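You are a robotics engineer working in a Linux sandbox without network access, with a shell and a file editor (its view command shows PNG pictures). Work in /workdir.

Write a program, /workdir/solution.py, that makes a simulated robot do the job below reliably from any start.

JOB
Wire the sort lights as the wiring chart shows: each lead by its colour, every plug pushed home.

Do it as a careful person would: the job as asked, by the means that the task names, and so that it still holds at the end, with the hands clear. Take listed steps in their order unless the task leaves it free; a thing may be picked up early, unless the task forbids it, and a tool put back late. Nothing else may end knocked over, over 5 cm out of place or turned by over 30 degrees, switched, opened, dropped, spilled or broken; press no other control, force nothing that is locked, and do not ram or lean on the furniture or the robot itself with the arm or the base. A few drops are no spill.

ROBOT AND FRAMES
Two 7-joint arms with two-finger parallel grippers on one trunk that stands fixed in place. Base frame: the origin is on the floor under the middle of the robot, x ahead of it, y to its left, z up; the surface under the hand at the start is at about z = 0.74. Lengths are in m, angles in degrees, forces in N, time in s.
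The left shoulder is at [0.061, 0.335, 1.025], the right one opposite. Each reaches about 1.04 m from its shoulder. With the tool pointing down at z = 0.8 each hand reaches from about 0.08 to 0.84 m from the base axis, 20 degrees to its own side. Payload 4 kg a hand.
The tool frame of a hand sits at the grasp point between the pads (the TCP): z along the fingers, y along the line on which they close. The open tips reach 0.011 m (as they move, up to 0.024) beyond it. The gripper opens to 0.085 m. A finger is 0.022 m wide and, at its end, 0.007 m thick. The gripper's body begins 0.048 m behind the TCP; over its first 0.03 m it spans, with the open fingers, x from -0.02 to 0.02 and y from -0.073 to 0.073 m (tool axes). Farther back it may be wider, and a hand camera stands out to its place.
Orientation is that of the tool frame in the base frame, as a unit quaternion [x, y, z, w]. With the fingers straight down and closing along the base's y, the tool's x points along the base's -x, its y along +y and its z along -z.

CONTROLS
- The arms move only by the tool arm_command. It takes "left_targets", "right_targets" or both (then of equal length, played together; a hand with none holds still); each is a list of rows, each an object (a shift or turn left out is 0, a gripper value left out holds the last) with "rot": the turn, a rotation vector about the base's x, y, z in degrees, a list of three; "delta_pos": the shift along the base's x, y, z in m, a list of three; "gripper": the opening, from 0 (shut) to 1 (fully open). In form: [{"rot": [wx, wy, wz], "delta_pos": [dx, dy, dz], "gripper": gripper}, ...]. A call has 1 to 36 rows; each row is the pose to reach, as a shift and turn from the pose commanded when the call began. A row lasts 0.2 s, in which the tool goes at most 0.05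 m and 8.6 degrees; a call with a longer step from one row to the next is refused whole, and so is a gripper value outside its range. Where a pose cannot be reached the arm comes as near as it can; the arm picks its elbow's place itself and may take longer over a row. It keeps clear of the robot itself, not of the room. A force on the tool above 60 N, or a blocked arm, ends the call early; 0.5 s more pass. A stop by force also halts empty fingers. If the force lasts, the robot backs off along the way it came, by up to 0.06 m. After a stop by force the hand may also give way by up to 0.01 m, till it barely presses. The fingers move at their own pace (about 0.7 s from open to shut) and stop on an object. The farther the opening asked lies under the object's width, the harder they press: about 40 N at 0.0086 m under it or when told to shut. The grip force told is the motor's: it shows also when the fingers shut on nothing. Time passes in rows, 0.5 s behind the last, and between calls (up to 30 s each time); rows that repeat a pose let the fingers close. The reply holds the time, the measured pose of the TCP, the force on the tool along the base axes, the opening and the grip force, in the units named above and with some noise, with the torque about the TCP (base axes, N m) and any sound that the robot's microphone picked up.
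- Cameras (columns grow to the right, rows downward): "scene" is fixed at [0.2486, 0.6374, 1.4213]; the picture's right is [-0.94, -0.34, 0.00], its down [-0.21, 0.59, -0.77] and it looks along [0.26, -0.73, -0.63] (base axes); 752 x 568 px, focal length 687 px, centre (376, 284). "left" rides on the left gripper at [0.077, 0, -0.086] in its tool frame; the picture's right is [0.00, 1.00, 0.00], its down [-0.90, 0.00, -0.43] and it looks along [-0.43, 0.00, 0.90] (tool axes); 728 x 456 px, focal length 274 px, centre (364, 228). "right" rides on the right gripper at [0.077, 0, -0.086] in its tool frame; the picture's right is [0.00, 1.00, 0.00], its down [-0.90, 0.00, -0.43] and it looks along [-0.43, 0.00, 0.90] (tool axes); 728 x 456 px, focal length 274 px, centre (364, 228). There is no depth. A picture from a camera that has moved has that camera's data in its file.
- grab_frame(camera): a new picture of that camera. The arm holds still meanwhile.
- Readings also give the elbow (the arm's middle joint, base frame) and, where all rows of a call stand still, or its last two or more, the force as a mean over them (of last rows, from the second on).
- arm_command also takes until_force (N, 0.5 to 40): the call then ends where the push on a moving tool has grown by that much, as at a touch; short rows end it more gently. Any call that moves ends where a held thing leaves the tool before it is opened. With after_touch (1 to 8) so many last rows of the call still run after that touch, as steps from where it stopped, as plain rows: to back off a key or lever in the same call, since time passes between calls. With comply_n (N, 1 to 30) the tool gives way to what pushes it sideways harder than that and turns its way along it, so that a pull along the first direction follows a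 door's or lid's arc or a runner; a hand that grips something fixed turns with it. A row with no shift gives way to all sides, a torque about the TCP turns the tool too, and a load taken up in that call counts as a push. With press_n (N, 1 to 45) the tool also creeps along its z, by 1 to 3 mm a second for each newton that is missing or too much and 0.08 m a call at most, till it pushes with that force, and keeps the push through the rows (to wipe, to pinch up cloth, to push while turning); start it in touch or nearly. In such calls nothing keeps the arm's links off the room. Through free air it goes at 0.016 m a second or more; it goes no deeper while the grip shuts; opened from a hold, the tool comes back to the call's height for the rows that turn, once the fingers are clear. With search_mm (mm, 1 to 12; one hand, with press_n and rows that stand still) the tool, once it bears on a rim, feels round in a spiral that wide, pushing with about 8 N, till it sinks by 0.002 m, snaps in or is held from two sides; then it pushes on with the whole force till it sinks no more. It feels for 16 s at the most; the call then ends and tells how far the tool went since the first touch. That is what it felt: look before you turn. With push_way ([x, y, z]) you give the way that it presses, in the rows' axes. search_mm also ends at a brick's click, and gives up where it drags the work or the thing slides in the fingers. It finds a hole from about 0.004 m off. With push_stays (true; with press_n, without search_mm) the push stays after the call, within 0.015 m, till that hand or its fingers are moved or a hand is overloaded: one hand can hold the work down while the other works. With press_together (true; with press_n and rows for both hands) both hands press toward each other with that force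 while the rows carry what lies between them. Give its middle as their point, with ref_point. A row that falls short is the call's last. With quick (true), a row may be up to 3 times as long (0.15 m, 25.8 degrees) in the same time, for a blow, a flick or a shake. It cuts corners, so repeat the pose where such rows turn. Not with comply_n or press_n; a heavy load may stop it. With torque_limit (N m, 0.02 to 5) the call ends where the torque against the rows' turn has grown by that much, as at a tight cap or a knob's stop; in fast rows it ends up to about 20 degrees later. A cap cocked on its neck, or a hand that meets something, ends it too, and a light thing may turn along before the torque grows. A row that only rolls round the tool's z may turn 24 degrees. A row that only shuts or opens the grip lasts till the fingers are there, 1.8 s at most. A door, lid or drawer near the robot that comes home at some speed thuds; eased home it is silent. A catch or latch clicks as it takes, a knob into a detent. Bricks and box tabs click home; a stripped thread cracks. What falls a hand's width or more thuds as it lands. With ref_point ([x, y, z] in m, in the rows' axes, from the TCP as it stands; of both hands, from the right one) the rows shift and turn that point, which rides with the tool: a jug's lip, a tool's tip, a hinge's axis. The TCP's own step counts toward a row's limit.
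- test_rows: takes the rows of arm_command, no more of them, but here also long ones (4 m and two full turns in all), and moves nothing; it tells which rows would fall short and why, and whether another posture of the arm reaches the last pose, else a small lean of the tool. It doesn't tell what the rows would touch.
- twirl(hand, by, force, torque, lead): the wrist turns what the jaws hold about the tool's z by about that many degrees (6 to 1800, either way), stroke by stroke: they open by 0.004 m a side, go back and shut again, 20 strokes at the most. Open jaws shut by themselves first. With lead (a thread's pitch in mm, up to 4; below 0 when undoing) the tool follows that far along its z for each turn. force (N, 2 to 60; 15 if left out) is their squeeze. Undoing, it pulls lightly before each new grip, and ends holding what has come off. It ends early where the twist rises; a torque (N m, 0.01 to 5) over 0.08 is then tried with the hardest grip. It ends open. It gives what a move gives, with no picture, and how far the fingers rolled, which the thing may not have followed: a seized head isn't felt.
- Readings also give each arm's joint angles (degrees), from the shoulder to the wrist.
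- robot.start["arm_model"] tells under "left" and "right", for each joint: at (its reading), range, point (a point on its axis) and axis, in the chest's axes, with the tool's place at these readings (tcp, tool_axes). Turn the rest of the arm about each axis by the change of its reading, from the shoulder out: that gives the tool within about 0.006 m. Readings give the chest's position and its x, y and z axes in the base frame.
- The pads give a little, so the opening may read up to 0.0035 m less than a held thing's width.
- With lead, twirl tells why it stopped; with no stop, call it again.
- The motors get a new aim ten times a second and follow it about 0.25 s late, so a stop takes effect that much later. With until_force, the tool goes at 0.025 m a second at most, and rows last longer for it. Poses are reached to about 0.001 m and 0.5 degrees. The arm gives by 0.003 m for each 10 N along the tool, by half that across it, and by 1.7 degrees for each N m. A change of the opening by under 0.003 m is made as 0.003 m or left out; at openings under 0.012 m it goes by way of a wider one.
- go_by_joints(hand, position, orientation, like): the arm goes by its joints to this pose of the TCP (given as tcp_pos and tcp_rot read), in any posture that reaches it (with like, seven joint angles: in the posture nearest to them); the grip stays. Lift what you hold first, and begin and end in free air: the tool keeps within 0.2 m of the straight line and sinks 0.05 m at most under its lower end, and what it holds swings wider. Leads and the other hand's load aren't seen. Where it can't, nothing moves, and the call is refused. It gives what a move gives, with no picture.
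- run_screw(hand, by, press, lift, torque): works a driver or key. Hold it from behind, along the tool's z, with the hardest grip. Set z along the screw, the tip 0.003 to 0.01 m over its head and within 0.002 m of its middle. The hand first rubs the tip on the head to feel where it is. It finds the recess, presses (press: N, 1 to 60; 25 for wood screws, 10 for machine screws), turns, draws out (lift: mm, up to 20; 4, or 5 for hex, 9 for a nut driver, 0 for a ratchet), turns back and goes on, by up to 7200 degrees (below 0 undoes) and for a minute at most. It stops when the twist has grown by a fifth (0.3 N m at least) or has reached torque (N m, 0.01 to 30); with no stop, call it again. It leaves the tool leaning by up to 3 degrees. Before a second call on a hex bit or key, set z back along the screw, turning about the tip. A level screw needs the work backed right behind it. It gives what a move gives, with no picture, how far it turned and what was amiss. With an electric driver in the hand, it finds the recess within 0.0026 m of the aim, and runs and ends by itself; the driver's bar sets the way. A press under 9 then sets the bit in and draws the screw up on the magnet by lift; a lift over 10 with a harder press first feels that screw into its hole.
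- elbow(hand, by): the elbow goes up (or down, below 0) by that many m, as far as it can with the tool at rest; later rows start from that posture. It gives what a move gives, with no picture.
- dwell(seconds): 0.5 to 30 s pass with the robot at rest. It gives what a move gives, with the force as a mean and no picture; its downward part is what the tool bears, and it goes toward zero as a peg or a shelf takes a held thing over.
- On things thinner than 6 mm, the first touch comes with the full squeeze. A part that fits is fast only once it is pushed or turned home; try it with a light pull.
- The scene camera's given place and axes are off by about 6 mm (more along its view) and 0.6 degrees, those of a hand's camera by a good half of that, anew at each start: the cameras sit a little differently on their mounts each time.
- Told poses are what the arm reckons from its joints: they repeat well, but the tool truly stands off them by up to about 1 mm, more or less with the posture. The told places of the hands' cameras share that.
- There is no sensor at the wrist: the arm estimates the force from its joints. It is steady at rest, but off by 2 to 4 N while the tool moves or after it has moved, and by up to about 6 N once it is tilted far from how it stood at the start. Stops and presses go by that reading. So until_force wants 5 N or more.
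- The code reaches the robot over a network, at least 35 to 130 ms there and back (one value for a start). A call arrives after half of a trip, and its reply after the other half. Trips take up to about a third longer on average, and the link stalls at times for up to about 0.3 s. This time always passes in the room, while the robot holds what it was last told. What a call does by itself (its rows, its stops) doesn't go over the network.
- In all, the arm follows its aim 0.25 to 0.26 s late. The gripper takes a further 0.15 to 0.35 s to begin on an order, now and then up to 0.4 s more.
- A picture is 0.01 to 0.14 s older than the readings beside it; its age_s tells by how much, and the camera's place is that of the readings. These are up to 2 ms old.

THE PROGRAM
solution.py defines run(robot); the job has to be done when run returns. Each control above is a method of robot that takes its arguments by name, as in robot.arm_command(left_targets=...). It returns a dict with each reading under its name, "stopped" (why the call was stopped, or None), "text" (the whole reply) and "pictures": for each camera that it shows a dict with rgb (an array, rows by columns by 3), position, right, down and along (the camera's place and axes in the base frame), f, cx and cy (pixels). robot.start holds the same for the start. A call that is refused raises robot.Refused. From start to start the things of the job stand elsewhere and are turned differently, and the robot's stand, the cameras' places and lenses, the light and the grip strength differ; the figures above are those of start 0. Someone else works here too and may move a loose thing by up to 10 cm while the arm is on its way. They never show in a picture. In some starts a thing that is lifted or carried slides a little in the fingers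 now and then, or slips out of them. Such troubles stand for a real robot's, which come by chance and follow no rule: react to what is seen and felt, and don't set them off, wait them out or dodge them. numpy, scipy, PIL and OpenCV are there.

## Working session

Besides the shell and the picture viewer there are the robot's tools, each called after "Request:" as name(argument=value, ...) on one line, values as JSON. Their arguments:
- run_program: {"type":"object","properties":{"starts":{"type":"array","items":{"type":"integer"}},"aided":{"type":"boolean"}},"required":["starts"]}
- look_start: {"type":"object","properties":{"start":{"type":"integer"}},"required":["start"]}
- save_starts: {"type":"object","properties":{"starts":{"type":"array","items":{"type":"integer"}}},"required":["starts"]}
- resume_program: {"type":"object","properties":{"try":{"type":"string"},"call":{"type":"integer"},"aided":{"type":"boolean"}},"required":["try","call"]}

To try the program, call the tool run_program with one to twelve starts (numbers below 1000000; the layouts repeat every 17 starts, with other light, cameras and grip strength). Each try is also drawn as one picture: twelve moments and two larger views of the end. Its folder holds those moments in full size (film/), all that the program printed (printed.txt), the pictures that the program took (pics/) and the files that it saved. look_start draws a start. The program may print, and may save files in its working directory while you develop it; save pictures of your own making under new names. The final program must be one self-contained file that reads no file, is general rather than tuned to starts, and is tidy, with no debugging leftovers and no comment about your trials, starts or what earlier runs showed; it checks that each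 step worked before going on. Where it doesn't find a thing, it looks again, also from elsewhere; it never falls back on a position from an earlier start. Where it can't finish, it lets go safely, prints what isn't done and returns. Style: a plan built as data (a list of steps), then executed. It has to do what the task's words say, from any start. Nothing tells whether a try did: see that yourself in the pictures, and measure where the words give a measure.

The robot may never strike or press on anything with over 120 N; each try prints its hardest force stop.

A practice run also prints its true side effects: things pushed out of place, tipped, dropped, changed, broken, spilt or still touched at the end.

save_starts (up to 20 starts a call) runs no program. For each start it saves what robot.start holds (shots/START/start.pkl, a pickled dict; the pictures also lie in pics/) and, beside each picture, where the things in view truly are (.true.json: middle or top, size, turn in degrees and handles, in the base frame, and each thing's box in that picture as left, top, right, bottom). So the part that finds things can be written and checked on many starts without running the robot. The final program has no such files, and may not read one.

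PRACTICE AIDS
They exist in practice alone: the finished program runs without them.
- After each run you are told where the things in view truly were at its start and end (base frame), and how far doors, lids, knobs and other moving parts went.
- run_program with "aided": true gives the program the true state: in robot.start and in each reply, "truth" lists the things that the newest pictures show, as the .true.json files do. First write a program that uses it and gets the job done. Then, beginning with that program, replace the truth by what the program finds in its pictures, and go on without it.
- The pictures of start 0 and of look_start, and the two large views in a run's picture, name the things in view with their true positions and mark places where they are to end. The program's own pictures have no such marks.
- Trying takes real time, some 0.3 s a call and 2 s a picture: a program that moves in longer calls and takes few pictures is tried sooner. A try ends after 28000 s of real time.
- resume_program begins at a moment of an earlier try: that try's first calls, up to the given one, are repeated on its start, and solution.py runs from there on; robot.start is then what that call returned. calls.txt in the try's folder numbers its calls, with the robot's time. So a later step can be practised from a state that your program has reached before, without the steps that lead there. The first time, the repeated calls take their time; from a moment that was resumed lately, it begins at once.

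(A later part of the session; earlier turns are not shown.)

View /workdir/v/left0.png

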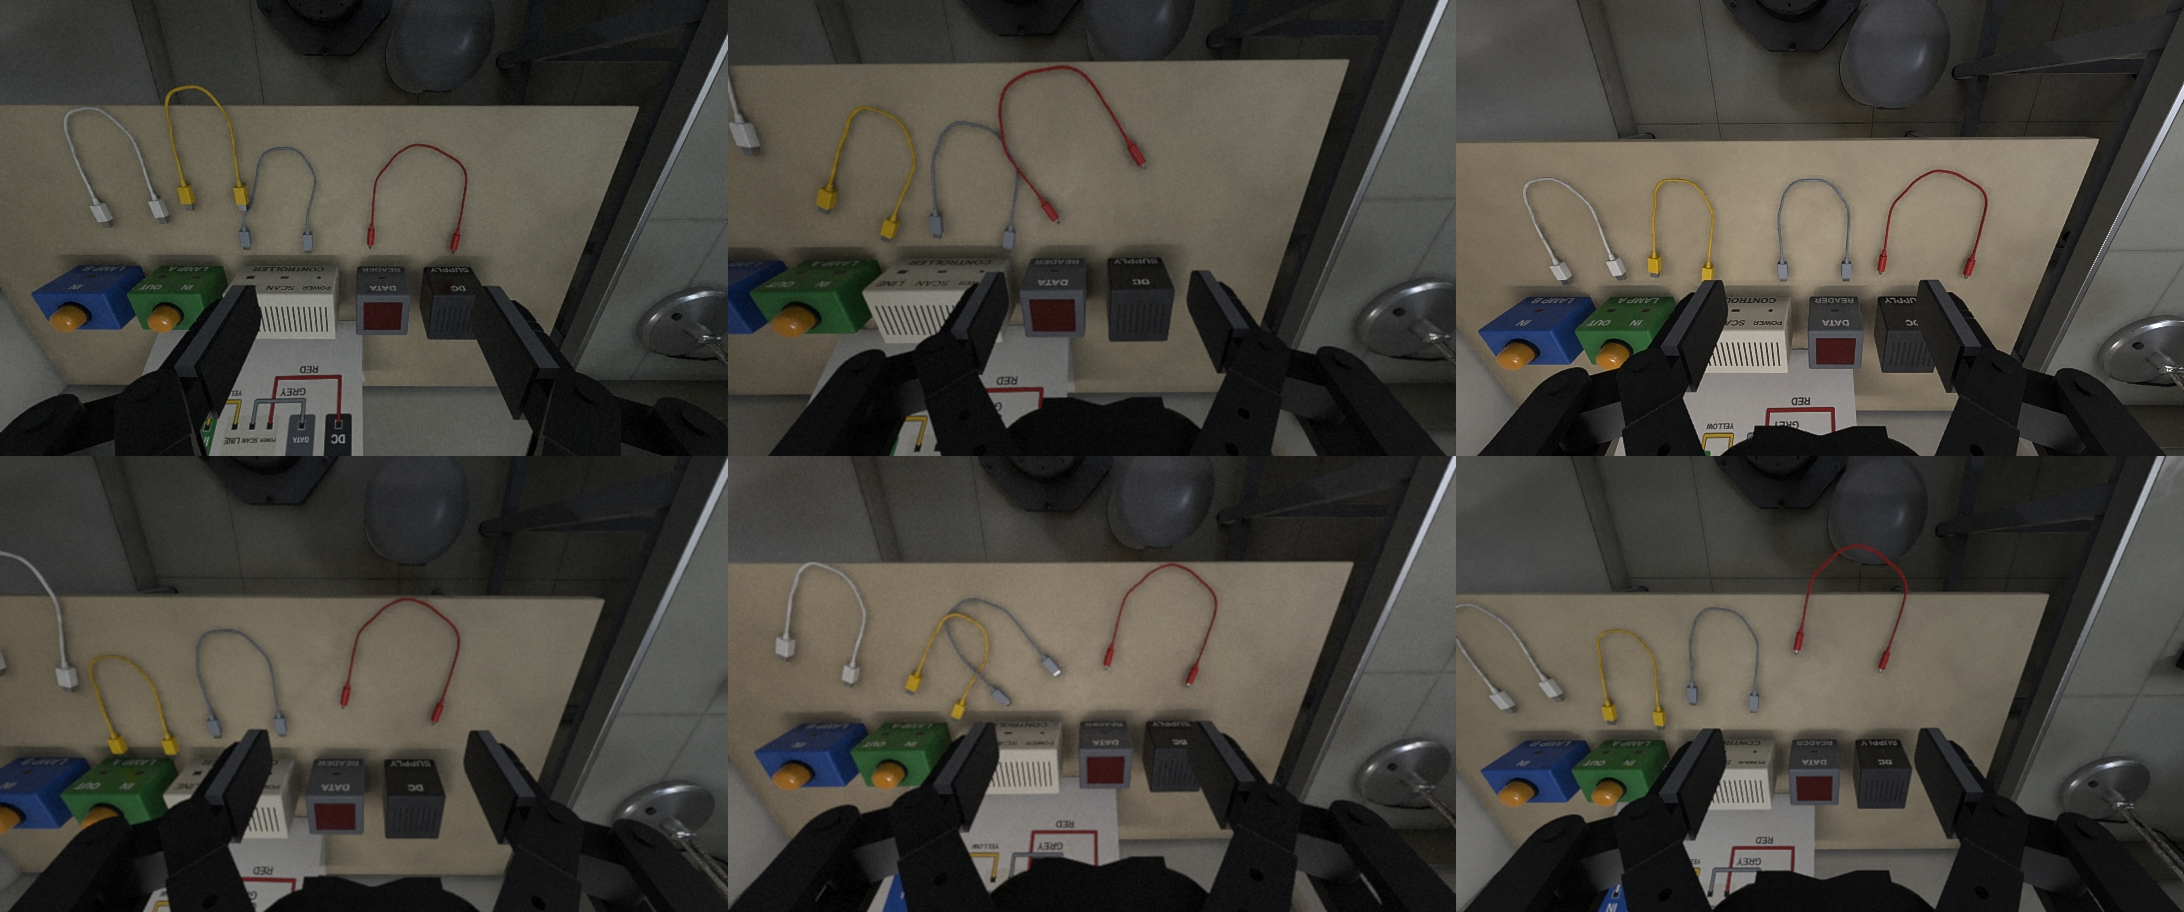

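```bash
cd /workdir; cat > solution.py <<'EOF'
import numpy as np, os, pickle, sys
from scipy.spatial.transform import Rotation as Rot
def tool(yaw, tilt):
    return Rot.from_euler('z', yaw, degrees=True)*Rot.from_euler('y', -tilt, degrees=True)*Rot.from_quat([0,1,0,0])
def run(robot):
    print(os.getcwd(), os.listdir('.'), os.path.exists('/workdir/shots'), sys.version)
    print([a for a in dir(robot) if not a.startswith('_')])
    st={'r':robot.start}
    print(robot.start.get('truth'))
    def move(h,p,R,g=None):
        r=st['r']; p0=np.array(r[h+'_tcp_pos']); R0=Rot.from_quat(r[h+'_tcp_rot'])
        d=np.array(p)-p0; w=(R*R0.inv()).as_rotvec(degrees=True)
        n=int(max(1,np.ceil(np.linalg.norm(d)/0.04),np.ceil(np.linalg.norm(w)/7)))
        rows=[{'delta_pos':list(d*k/n),'rot':list(w*k/n)} for k in range(1,n+1)]
        if g is not None:
            for x in rows: x['gripper']=g
        st['r']=r=robot.arm_command(**{h+'_targets':rows})
        print(r['text']); print(list(r.keys()), list(r.get('pictures',{}).keys()))
    def pic(h):
        r=robot.grab_frame(camera=h); print(r['text']); print(list(r.keys()))
    move('right',[0.40,-0.40,1.1],tool(0,0))
    for y in (0.27,0.13,-0.02):
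        move('left',[0.58,y,0.83],tool(0,45)); pic('left')
    move('left',[0.60,-0.02,0.80],tool(0,40)); pic('left')
    move('left',[0.595,0.033,0.80],tool(0,0)); pic('left')
    move('left',[0.595,0.295,0.80],tool(0,0)); pic('left')
    move('left',[0.45,0.35,1.0],tool(0,0))
    for y in (-0.33,-0.2):
        move('right',[0.60,y,0.82],tool(0,45)); pic('right')
    move('right',[0.511,-0.159,0.79],tool(0,0)); pic('right')
    move('right',[0.543,-0.311,0.79],tool(0,0)); pic('right')
EOF
```

```text
(no output)
```

Request:
run_program(starts=[0], aided=true)

```text
start 0: the program ran to its end; ended at 27 s after 22 calls; force stops 0; side effects: none; picture: runs/002_start0/film.png
truly, at the start (base frame, m): red lead middle [0.487, 0.227, 0.743]; red plug middle [0.595, 0.295, 0.746], turned -94.0 degrees; red plug middle [0.585, 0.145, 0.746], turned -94.0 degrees; grey lead middle [0.495, -0.001, 0.743]; grey plug middle [0.595, 0.033, 0.745], turned -93.0 degrees; grey plug middle [0.589, -0.077, 0.745], turned -93.0 degrees; yellow lead middle [0.41, -0.114, 0.743]; yellow plug middle [0.511, -0.069, 0.747], turned -90.0 degrees; yellow plug middle [0.511, -0.159, 0.747], turned -90.0 degrees; white lead middle [0.438, -0.27, 0.743]; white plug middle [0.535, -0.212, 0.747], turned -85.0 degrees; white plug middle [0.543, -0.311, 0.747], turned -85.0 degrees
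truly, at the end (base frame, m): red lead middle [0.487, 0.227, 0.743]; red plug middle [0.595, 0.295, 0.746], turned -94.0 degrees; red plug middle [0.585, 0.145, 0.746], turned -94.0 degrees; grey lead middle [0.495, -0.001, 0.743]; grey plug middle [0.589, -0.077, 0.745], turned -93.0 degrees; yellow lead middle [0.41, -0.114, 0.743]; yellow plug middle [0.511, -0.069, 0.747], turned -90.0 degrees; yellow plug middle [0.511, -0.159, 0.747], turned -90.0 degrees; white lead middle [0.438, -0.27, 0.743]; white plug middle [0.535, -0.212, 0.747], turned -85.0 degrees; white plug middle [0.543, -0.311, 0.747], turned -85.0 degrees; wiring chart middle [0.885, -0.077, 0.873], turned -88.0 degrees
gripper_width: 0.085
left_grip_force: 0.1
left_joint angles: [-24.7, 16.4, -28.1, 98.4, 8.5, 67.3, 174.2]
left_elbow: [0.1629, 0.3841, 1.4289]
right_tcp_pos: [0.5106, -0.1586, 0.7907]
right_tcp_rot: [-0.002, 1.0, 0.001, -0.002]
right_wrist_force: [1.5, 1.8, 0.3]
right_torque: [-0.3, 0.25, -0.11]
right_gripper_width: 0.085
right_grip_force: 0.1
right_joint angles: [-14.2, 61.8, -64.9, 96.5, 61.6, 64.9, 110.8]
right_elbow: [0.415, -0.429, 1.2291]
right joints allow a turn about the tool's z of: [360.0, -70.0]
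chest position: [-0.0, -0.0001, 1.0248]
chest axes: [[1.0, 0.0, 0.0], [0.0, 1.0, 0.0], [0.0, 0.0, 1.0]]
['stopped', 'text', 'clock', 'left_tcp_pos', 'left_tcp_rot', 'left_wrist_force', 'left_torque', 'left_gripper_width', 'left_grip_force', 'left_joint angles', 'left_elbow', 'right_tcp_pos', 'right_tcp_rot', 'right_wrist_force', 'right_torque', 'right_gripper_width', 'right_grip_force', 'right_joint angles', 'right_elbow', "right joints allow a turn about the tool's z of", 'chest position', 'chest axes', 'truth', 'pictures'] []
taken
['stopped', 'text', 'taken', 'truth', 'pictures']
clock: 26.7
left_tcp_pos: [0.4515, 0.3509, 0.9988]
left_tcp_rot: [-0.002, 1.0, 0.001, 0.0]
left_wrist_force: [1.3, -0.7, 0.2]
left_torque: [0.16, 0.05, 0.13]
left_gripper_width: 0.085
left_grip_force: 0.2
left_joint angles: [-24.7, 16.4, -28.1, 98.3, 8.4, 67.3, 174.2]
left_elbow: [0.1629, 0.3841, 1.4289]
right_tcp_pos: [0.5431, -0.3072, 0.7901]
right_tcp_rot: [-0.006, 1.0, 0.001, -0.001]
right_wrist_force: [0.4, -0.2, -0.2]
right_torque: [-0.03, 0.12, -0.13]
right_gripper_width: 0.085
right_grip_force: 0.1
right_joint angles: [-32.8, 62.8, -66.3, 96.4, 62.9, 65.9, 128.7]
right_elbow: [0.3678, -0.539, 1.2221]
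right joints allow a turn about the tool's z of: [360.0, -50.0]
the right upper arm leant on something, up to 22 N
chest position: [0.0003, 0.0008, 1.0247]
chest axes: [[1.0, 0.0001, -0.0002], [-0.0001, 1.0, -0.0008], [0.0002, 0.0008, 1.0]]
['stopped', 'text', 'clock', 'left_tcp_pos', 'left_tcp_rot', 'left_wrist_force', 'left_torque', 'left_gripper_width', 'left_grip_force', 'left_joint angles', 'left_elbow', 'right_tcp_pos', 'right_tcp_rot', 'right_wrist_force', 'right_torque', 'right_gripper_width', 'right_grip_force', 'right_joint angles', 'right_elbow', "right joints allow a turn about the tool's z of", 'the right upper arm leant on something, up to 22 N', 'chest position', 'chest axes', 'truth', 'pictures'] []
taken
['stopped', 'text', 'taken', 'truth', 'pictures']
```

```bash
cd /workdir; ls -R runs | head -60; head -c 2500 runs/002_start0/printed.txt; cat runs/002_start0/calls.txt | cut -c1-200; grep -n "elbow\|leant\|tcp_pos" runs/002_start0/printed.txt | grep -v "^.*\['" | grep right
```

```text
runs:
002_start0

runs/002_start0:
calls.txt
film
film.png
pics
printed.txt
solution.py

runs/002_start0/film:
00_0s.png
01_0s.png
02_7s.png
03_7s.png
04_13s.png
05_13s.png
06_22s.png
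07_22s.png
08_27s.png
09_27s.png
10_27s.png
11_27s.png

runs/002_start0/pics:
000_left.json
000_left.png
000_right.json
000_right.png
000_scene.json
000_scene.png
004_left.json
004_left.png
006_left.json
006_left.png
008_left.json
008_left.png
010_left.json
010_left.png
013_left.json
013_left.png
015_left.json
015_left.png
019_right.json
019_right.png
021_right.json
021_right.png
023_right.json
023_right.png
025_right.json
025_right.png
/workdir/runs/002_start0 ['.link', 'solution.py', 'printed.txt', 'pics'] True 3.13.15 (main, Aug  5 2026, 12:25:43) [GCC 15.3.0]
['Refused', 'start']
[{'name': 'red lead', 'centre': [0.487, 0.227, 0.743], 'corners': [[0.572, 0.297, 0.746], [0.463, 0.289, 0.742], [0.444, 0.184, 0.742], [0.563, 0.147, 0.746]], 'top_z': 0.746}, {'name': 'red plug', 'centre': [0.595, 0.295, 0.746], 'size': [0.013, 0.013, 0.05], 'yaw': -94.0, 'tilt': 90, 'foot_top_z': [0.74, 0.753]}, {'name': 'red plug', 'centre': [0.585, 0.145, 0.746], 'size': [0.013, 0.013, 0.05], 'yaw': -94.0, 'tilt': 90, 'foot_top_z': [0.74, 0.753]}, {'name': 'grey lead', 'centre': [0.495, -0.001, 0.743], 'corners': [[0.572, 0.034, 0.745], [0.453, 0.042, 0.742], [0.441, -0.019, 0.742], [0.567, -0.076, 0.745]], 'top_z': 0.745}, {'name': 'grey plug', 'centre': [0.595, 0.033, 0.745], 'size': [0.017, 0.011, 0.049], 'yaw': -93.0, 'tilt': 90, 'foot_top_z': [0.74, 0.751]}, {'name': 'grey plug', 'centre': [0.589, -0.077, 0.745], 'size': [0.017, 0.011, 0.049], 'yaw': -93.0, 'tilt': 90, 'foot_top_z': [0.74, 0.751]}, {'name': 'yellow lead', 'centre': [0.41, -0.114, 0.743], 'corners': [[0.486, -0.159, 0.747], [0.487, -0.069, 0.747], [0.36, -0.089, 0.742], [0.363, -0.148, 0.742]], 'top_z': 0.747}, {'name': 'yellow plug', 'centre': [0.511, -0.069, 0.747], 'size': [0.017, 0.014, 0.053], 'yaw': -90.0, 'tilt':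 90, 'foot_top_z': [0.74, 0.754]}, {'name': 'yellow plug', 'centre': [0.511, -0.159, 0.747], 'size': [0.017, 0.014, 0.053], 'yaw': -90.0, 'tilt': 90, 'foot_top_z': [0.74, 0.754]}, {'name': 'white lead', 'centre': [0.438, -0.27, 0.743], 'corners': [[0.518, -0.313, 0.747], [0.51, -0.214, 0.747], [0.387, -0.247, 0.742], [0.391, -0.307, 0.742]], 'top_z': 0.747}, {'name': 'white plug', 'centre': [0.535, -0.212, 0.747], 'size': [0.017, 0.014, 0.053], 'yaw': -85.0, 'tilt': 90, 'foot_top_z': [0.74, 0.754]}, {'name': 'white plug', 'centre': [0.543, -0.311, 0.747], 'size': [0.017, 0.014, 0.053], 'yaw': -85.0, 'tilt': 90, 'foot_top_z': [0.74, 0.754]}]
clock: 2.2
left_tcp_pos: [0.4399, 0.1352, 1.1022]
left_tcp_rot: [0.0, 1.0, 0.0, 0.0]
left_wrist_force: [0.8, -1.2, 1.0]
left_torque: [0.18, 0.08, 0.17]
left_gripper_width: 0.085
left_grip_force: 0.1
left_joint angles: [7.7, 17.8, -27.6, 77.0, 8.1, 87.2, 145.4]
left_elbow: [0.1852, 0.319, 1.426]
right_tcp_pos: [0.3998, -0.3998, 1.1004]
right_tcp_rot: [-0.001, 1.0, 0.002, 0.001]
right_wrist_force: [0.0, 1.4, -0.9]
right_torque: [-0.17, 0.12, -0.15]
right_gripper_width: 0.085
right_gri1 2.2 s arm_command
2 6.8 s arm_command
3 6.8 s grab_frame
4 9.0 s arm_command
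5 9.0 s grab_frame
6 10.4 s arm_command
7 10.5 s grab_frame
8 11.2 s arm_command
9 11.3 s grab_frame
10 13.1 s arm_command
11 13.1 s grab_frame
12 15.1 s arm_command
13 15.2 s grab_frame
14 17.9 s arm_command
15 21.8 s arm_command
16 21.8 s grab_frame
17 23.2 s arm_command
18 23.3 s grab_frame
19 25.3 s arm_command
20 25.3 s grab_frame
21 26.7 s arm_command
22 26.8 s grab_frame
13:right_tcp_pos: [0.3998, -0.3998, 1.1004]
20:right_elbow: [0.0871, -0.433, 1.432]
34:right_tcp_pos: [0.3998, -0.4, 1.1002]
41:right_elbow: [0.0879, -0.433, 1.432]
57:right_tcp_pos: [0.3998, -0.3999, 1.1003]
64:right_elbow: [0.088, -0.4321, 1.432]
80:right_tcp_pos: [0.3998, -0.3999, 1.1003]
87:right_elbow: [0.088, -0.4321, 1.432]
103:right_tcp_pos: [0.3997, -0.4, 1.1003]
110:right_elbow: [0.087, -0.432, 1.4319]
126:right_tcp_pos: [0.3998, -0.4, 1.1002]
133:right_elbow: [0.0879, -0.4321, 1.4318]
149:right_tcp_pos: [0.3998, -0.4001, 1.1002]
156:right_elbow: [0.0879, -0.433, 1.4319]
172:right_tcp_pos: [0.3998, -0.3998, 1.1003]
179:right_elbow: [0.088, -0.4319, 1.4321]
193:right_tcp_pos: [0.6001, -0.3296, 0.82]
200:right_elbow: [0.3309, -0.5281, 1.2783]
216:right_tcp_pos: [0.6001, -0.2002, 0.8192]
223:right_elbow: [0.3928, -0.4151, 1.2667]
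239:right_tcp_pos: [0.5106, -0.1586, 0.7907]
246:right_elbow: [0.415, -0.429, 1.2291]
262:right_tcp_pos: [0.5431, -0.3072, 0.7901]
269:right_elbow: [0.3678, -0.539, 1.2221]
271:the right upper arm leant on something, up to 22 N
```

View /workdir/runs/002_start0/film.png

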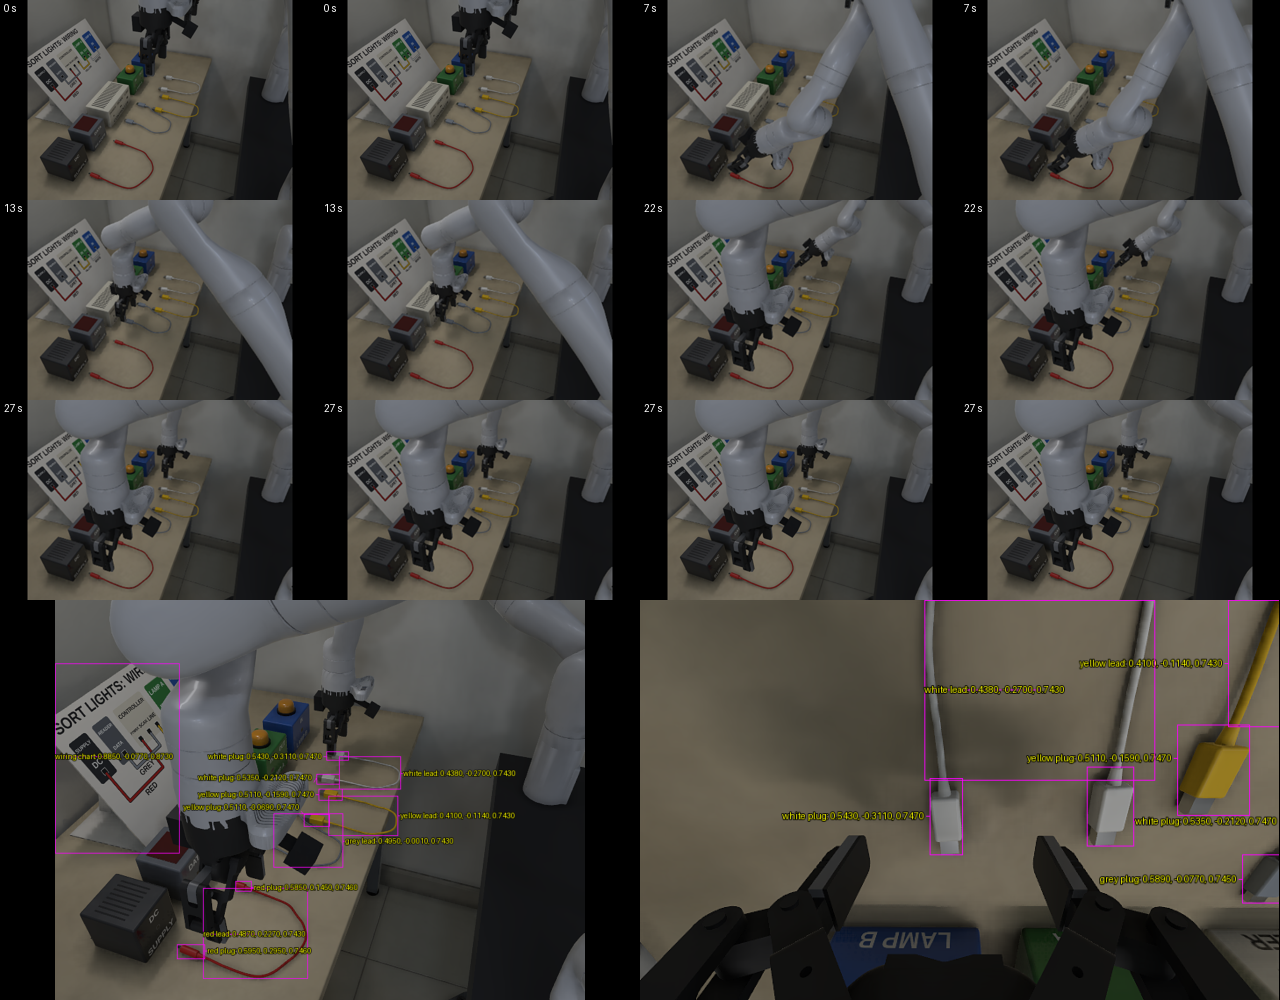

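```bash
cd /workdir; cat > mont.py <<'EOF'
import sys
from PIL import Image, ImageDraw
def mont(files,out,cols=2,rot=True,scale=1.0,crop=None,gain=1.0):
    ims=[]
    for f in files:
        im=Image.open(f).convert('RGB')
        if crop: im=im.crop(crop)
        if rot and 'scene' not in f: im=im.rotate(180)
        if gain!=1: im=im.point(lambda v:min(255,int(255*(v/255)**(1/gain))))
        if scale!=1: im=im.resize((int(im.width*scale),int(im.height*scale)),Image.BICUBIC)
        ImageDraw.Draw(im).text((3,3),'/'.join(f.split('/')[-3:]).replace('/pics',''),fill=(255,255,0))
        ims.append(im)
    W=max(i.width for i in ims);H=max(i.height for i in ims)
    m=Image.new('RGB',(W*cols,H*((len(ims)+cols-1)//cols)))
    for k,im in enumerate(ims): m.paste(im,((k%cols)*W,(k//cols)*H))
    m.save(out)
if __name__=='__main__':
    mont(sys.argv[2:],sys.argv[1])
EOF
P=runs/002_start0/pics; python3 mont.py v/a.png $P/004_left.png $P/006_left.png $P/008_left.png $P/010_left.png $P/019_right.png $P/021_right.png;  python3 mont.py v/b.png $P/013_left.png $P/015_left.png $P/023_right.png $P/025_right.png
```

```text
(no output)
```

View /workdir/v/a.png

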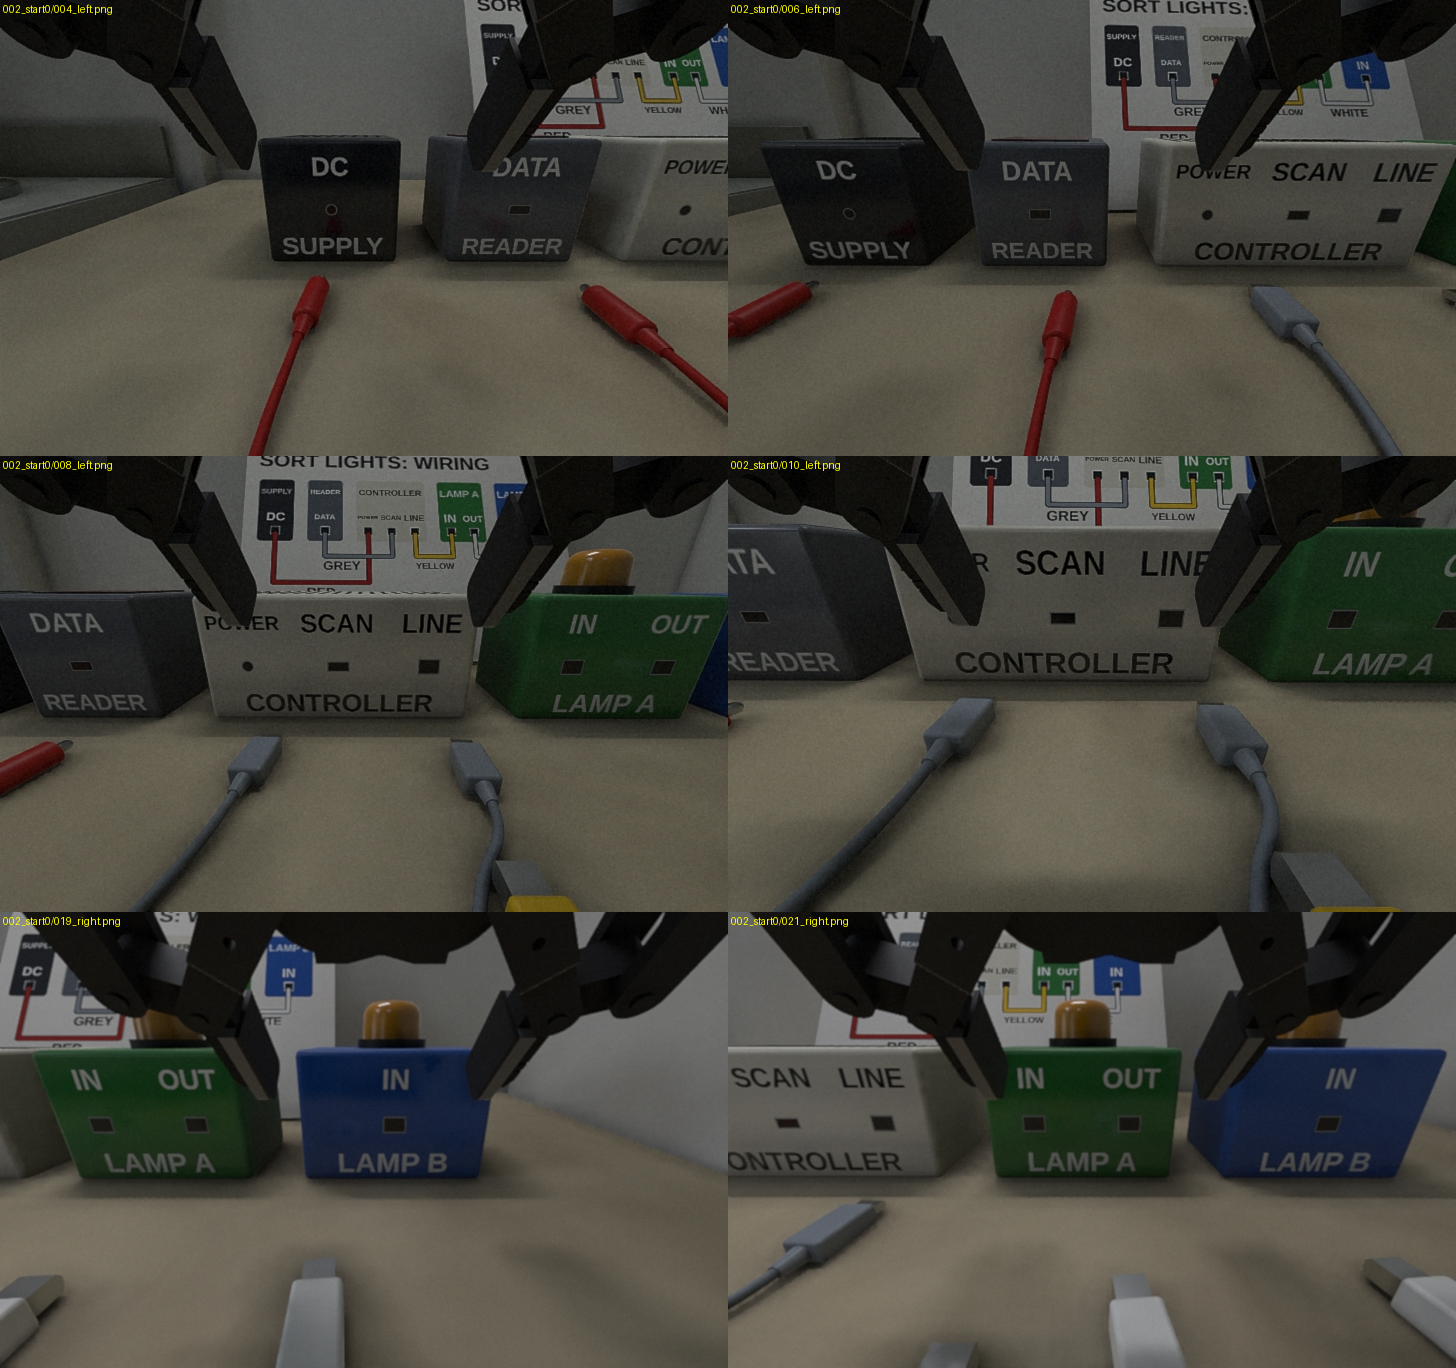

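View /workdir/v/b.png

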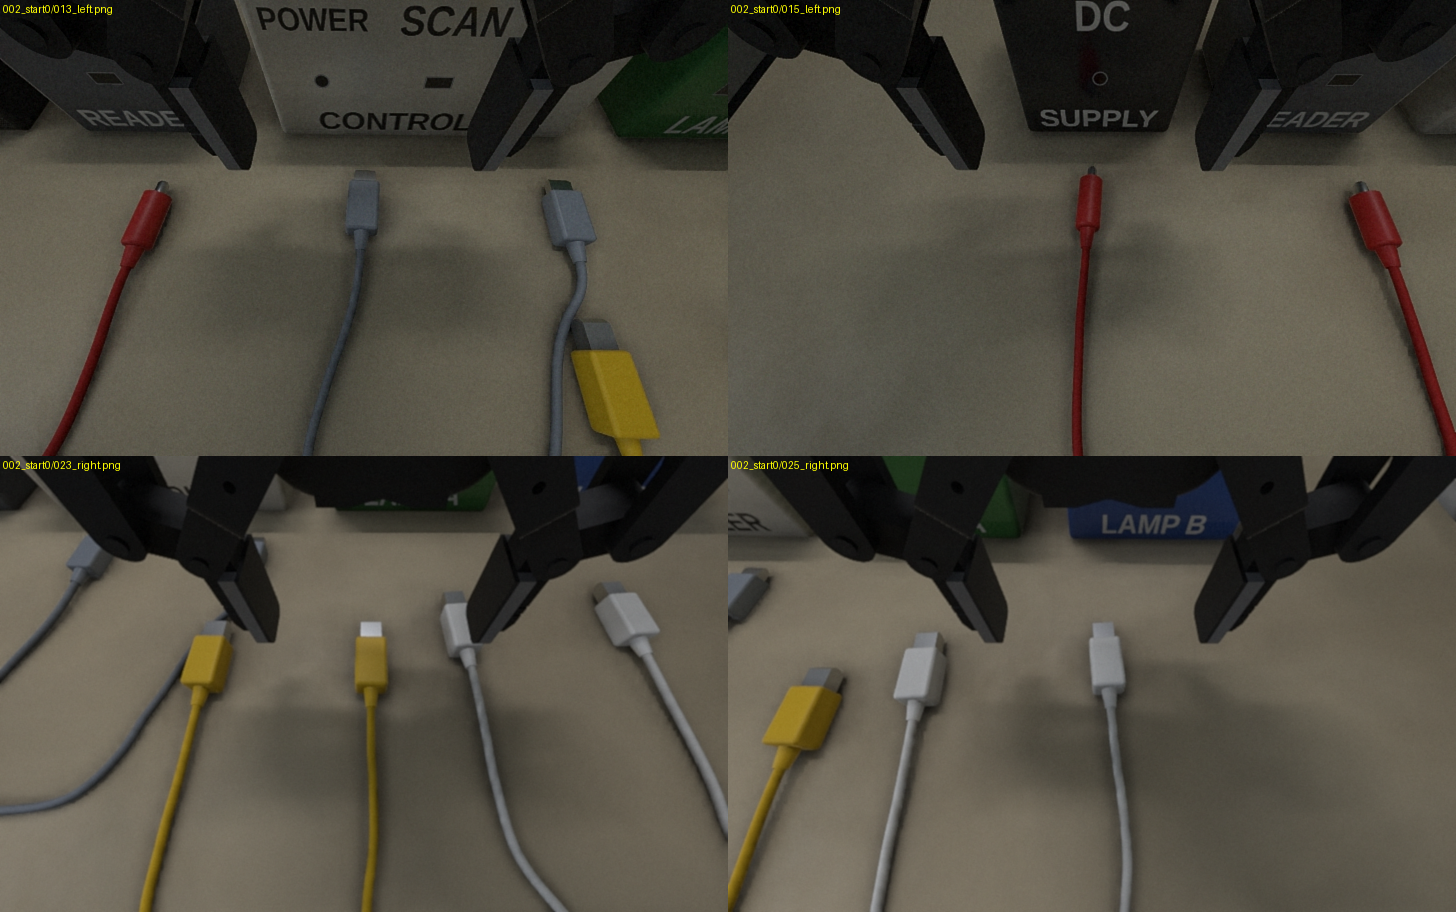

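```bash
cd /workdir
cat > dev.py <<'EOF'
import numpy as np, json, cv2, glob, os
from PIL import Image
from scipy.spatial.transform import Rotation as Rot
from scipy.optimize import least_squares
def load(f):
    d=json.load(open(f.replace('.png','.json')))
    for k in ('position','right','down','along'): d[k]=np.array(d[k])
    d['rgb']=np.array(Image.open(f).convert('RGB'))
    return d
def RT(p,e=None):
    R=np.stack([p['right'],p['down'],p['along']],1)
    u,_,v=np.linalg.svd(R); R=u@v
    t=p['position'].copy()
    if e is not None:
        t=t+R@e[:3]; R=R@Rot.from_rotvec(e[3:6]).as_matrix()
    return R,t
def proj(p,X,e=None):
    R,t=RT(p,e); c=(np.asarray(X)-t)@R
    f=p['f']*(1+(e[6] if e is not None and len(e)>6 else 0))
    xy=c[...,:2]/c[...,2:]
    if e is not None and len(e)>7: xy=xy*(1+e[7]*(xy**2).sum(-1,keepdims=True))
    return xy*f+[p['cx']-0.5,p['cy']-0.5]
def ray(p,uv,e=None):
    R,t=RT(p,e); uv=np.asarray(uv,float)
    d=np.concatenate([(uv-[p['cx']-0.5,p['cy']-0.5])/p['f'],np.ones(uv.shape[:-1]+(1,))],-1)@R.T
    return t,d/np.linalg.norm(d,axis=-1,keepdims=True)
def tri(rs):
    A=np.zeros((3,3));b=np.zeros(3)
    for t,d in rs:
        M=np.eye(3)-np.outer(d,d);A+=M;b+=M@t
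    return np.linalg.solve(A,b)
def rect(p,o,a,b,na,nb,step,e=None):
    i,j=np.meshgrid(np.arange(na),np.arange(nb))
    X=np.asarray(o)+i[...,None]*step*np.asarray(a)+j[...,None]*step*np.asarray(b)
    uv=proj(p,X,e).astype(np.float32)
    return cv2.remap(p['rgb'],uv[...,0],uv[...,1],cv2.INTER_CUBIC)
def gam(im,g=1.6): return (255*(im/255.)**(1/g)).astype(np.uint8)
EOF
python3 -c "
import cv2,scipy,numpy; print(cv2.__version__,scipy.__version__,numpy.__version__)
from dev import *
P='runs/002_start0/pics/'
ps={k:load(P+k+'.png') for k in ['004_left','006_left','008_left','010_left','013_left','015_left','019_right','021_right']}
def U(u,v,col=0,row=0): return (727-(u-728*col),455-(v-456*row))
S={'DC':[('004_left',U(331,210)),('006_left',U(849,214,1)),('015_left',U(1100,78,1))],
'DATA':[('004_left',U(519,210)),('006_left',U(1040,214,1)),('008_left',U(81,666,0,1)),('013_left',U(105,78))],
'POWER':[('004_left',U(685,210)),('006_left',U(1207,215,1)),('008_left',U(247,666,0,1)),('013_left',U(321,81))],
'SCAN':[('006_left',U(1298,215,1)),('008_left',U(338,667,0,1)),('010_left',U(1063,618,1,1)),('013_left',U(438,83))],
'LINE':[('006_left',U(1389,215,1)),('008_left',U(428,667,0,1)),('010_left',U(1171,619,1,1))],
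'AIN':[('019_right',U(101,1125,0,2)),('021_right',U(1034,1124,1,2))],
'AOUT':[('019_right',U(196,1125,0,2)),('021_right',U(1129,1124,1,2))],
'BIN':[('019_right',U(394,1125,0,2)),('021_right',U(1327,1124,1,2))]}
for k,v in S.items():
    X=tri([ray(ps[n],uv) for n,uv in v]); print(k,X.round(4),[ (proj(ps[n],X)-uv).round(1) for n,uv in v])
"

```

```text
4.12.0 1.16.1 2.3.5
DC [0.6446 0.2919 0.7867] [array([1. , 3.8]), array([-5.1,  3.2]), array([  2.8, -10.9])]
DATA [0.6426 0.166  0.7869] [array([2.6, 3.7]), array([-0. ,  2.7]), array([-4.9,  2.5]), array([ -4.5, -14.3])]
POWER [0.642  0.0554 0.7867] [array([3.6, 3.6]), array([1.2, 3.3]), array([-2.5,  2.2]), array([ -1.5, -14.2])]
SCAN [ 0.6445 -0.0048  0.7861] [array([4.8, 3.5]), array([-1.4,  3.4]), array([-1.8,  0.1]), array([  1.1, -10.9])]
LINE [ 0.6385 -0.0638  0.7858] [array([-0.4,  0.6]), array([0. , 0.6]), array([ 0.2, -1.5])]
AIN [ 0.6513 -0.1627  0.7779] [array([-0. , -0.5]), array([0. , 0.5])]
AOUT [ 0.6513 -0.2228  0.7778] [array([-0. , -0.4]), array([-0. ,  0.4])]
BIN [ 0.6509 -0.3478  0.7776] [array([-0. , -0.3]), array([-0. ,  0.3])]
```

```bash
cd /workdir; cat > t1.py <<'EOF'
from dev import *
P='runs/002_start0/pics/'
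ps={k:load(P+k+'.png') for k in ['000_left','004_left','006_left','008_left','010_left','013_left','015_left','019_right','021_right']}
def U(u,v,col=0,row=0): return (727-(u-728*col),455-(v-456*row))
S={'DC':[('004_left',U(331,210)),('006_left',U(849,214,1)),('015_left',U(1100,78,1))],
'DATA':[('004_left',U(519,210)),('006_left',U(1040,214,1)),('008_left',U(81,666,0,1)),('013_left',U(105,78)),('015_left',U(1345,80,1)),('010_left',U(755,617,1,1))],
'POWER':[('004_left',U(685,210)),('006_left',U(1207,215,1)),('008_left',U(247,666,0,1)),('013_left',U(321,81))],
'SCAN':[('006_left',U(1298,215,1)),('008_left',U(338,667,0,1)),('010_left',U(1063,618,1,1)),('013_left',U(438,83))],
'LINE':[('006_left',U(1389,215,1)),('008_left',U(428,667,0,1)),('010_left',U(1171,619,1,1))],
'AIN':[('008_left',U(572,667,0,1)),('010_left',U(1341,619,1,1))]}
for n in (6,7,8):
  def res(x):
    e=x[:n]; r=[]
    for i,(k,v) in enumerate(S.items()):
        for nm,uv in v: r+=list(proj(ps[nm],x[n+3*i:n+3+3*i],e)-uv)
    return np.r_[r,e[:3]/0.005*0.5,e[3:6]/0.008*0.5]
  x0=np.r_[np.zeros(n),np.concatenate([tri([ray(ps[n_],uv) for n_,uv in v]) for v in S.values()])]
  s=least_squares(res,x0,x_scale='jac'); print(s.x[:3]*1000,np.degrees(s.x[3:6]),s.x[6:n],np.sqrt((s.fun**2).mean())); print(s.x[n:].reshape(-1,3).round(4))
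EOF
python3 t1.py; cat runs/002_start0/pics/013_left.json; grep -A3 "clock: 13.1" runs/002_start0/printed.txt
```

```text
[ 0.73439    -2.77024494 12.10645607] [-0.50269364 -0.17564601 -0.16014391] [] 0.32068199689837756
[[ 0.6502  0.291   0.7804]
 [ 0.6496  0.1659  0.7807]
 [ 0.6494  0.0561  0.7808]
 [ 0.6495 -0.0039  0.7806]
 [ 0.649  -0.0636  0.7806]
 [ 0.6535 -0.1619  0.7798]]
[ 0.72664021 -2.71521178 11.91396257] [-0.49616335 -0.17737085 -0.16025477] [0.00122086] 0.32059660964943903
[[ 0.6503  0.291   0.7804]
 [ 0.6497  0.1659  0.7807]
 [ 0.6494  0.0561  0.7808]
 [ 0.6495 -0.0039  0.7806]
 [ 0.6491 -0.0636  0.7807]
 [ 0.6534 -0.1618  0.7798]]
[ 0.82625109 -2.57848124 10.94665767] [-0.54881766 -0.18647808 -0.16163935] [0.00552278 0.00233602] 0.31100433731516675
[[ 0.6505  0.2911  0.7807]
 [ 0.6499  0.1659  0.7809]
 [ 0.6497  0.0562  0.781 ]
 [ 0.6496 -0.0039  0.781 ]
 [ 0.6496 -0.0637  0.7809]
 [ 0.6534 -0.1616  0.7802]]
{"position": [0.5183, 0.0345, 0.8867], "right": [-0.0026, 1.0, -0.0079], "down": [0.9035, 0.0057, 0.4287], "along": [0.4287, -0.0061, -0.9034], "f": 274.5, "cx": 364.0, "cy": 228.0, "age_s": 0.03}clock: 13.1
left_tcp_pos: [0.5953, 0.0341, 0.8007]
left_tcp_rot: [-0.001, 1.0, -0.004, -0.001]
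left_wrist_force: [1.3, -0.8, -0.4]
```

```bash
cd /workdir; cat > t2.py <<'EOF'
from dev import *
P='runs/002_start0/pics/'
e=np.r_[np.array([0.734,-2.77,12.1])/1000,np.radians([-0.503,-0.176,-0.160])]
out=[]
for nm,c,z,ee in [('015_left',(0.595,0.295),0.7465,e),('013_left',(0.595,0.033),0.751,e),('013_left',(0.511,-0.069),0.754,e),('023_right',(0.511,-0.159),0.754,None),('025_right',(0.543,-0.311),0.754,None)]:
    p=load(P+nm+'.png')
    im=gam(rect(p,[c[0]+0.04,c[1]+0.018,z],[0,-1,0],[-1,0,0],360,800,0.0001,ee))
    for k in range(0,800,50): cv2.line(im,(0,k),(20 if k%100 else 40,k),(0,255,255),1)
    cv2.drawMarker(im,(180,400),(0,255,255))
    out.append(im)
Image.fromarray(np.hstack(out)).save('v/a.png')
from mont import mont
mont([P+'015_left.png',P+'023_right.png'],'v/b.png',cols=1,rot=False,scale=3,crop=(130,240,600,400),gain=2.2)
EOF
python3 t2.py
```

```text
(no output)
```

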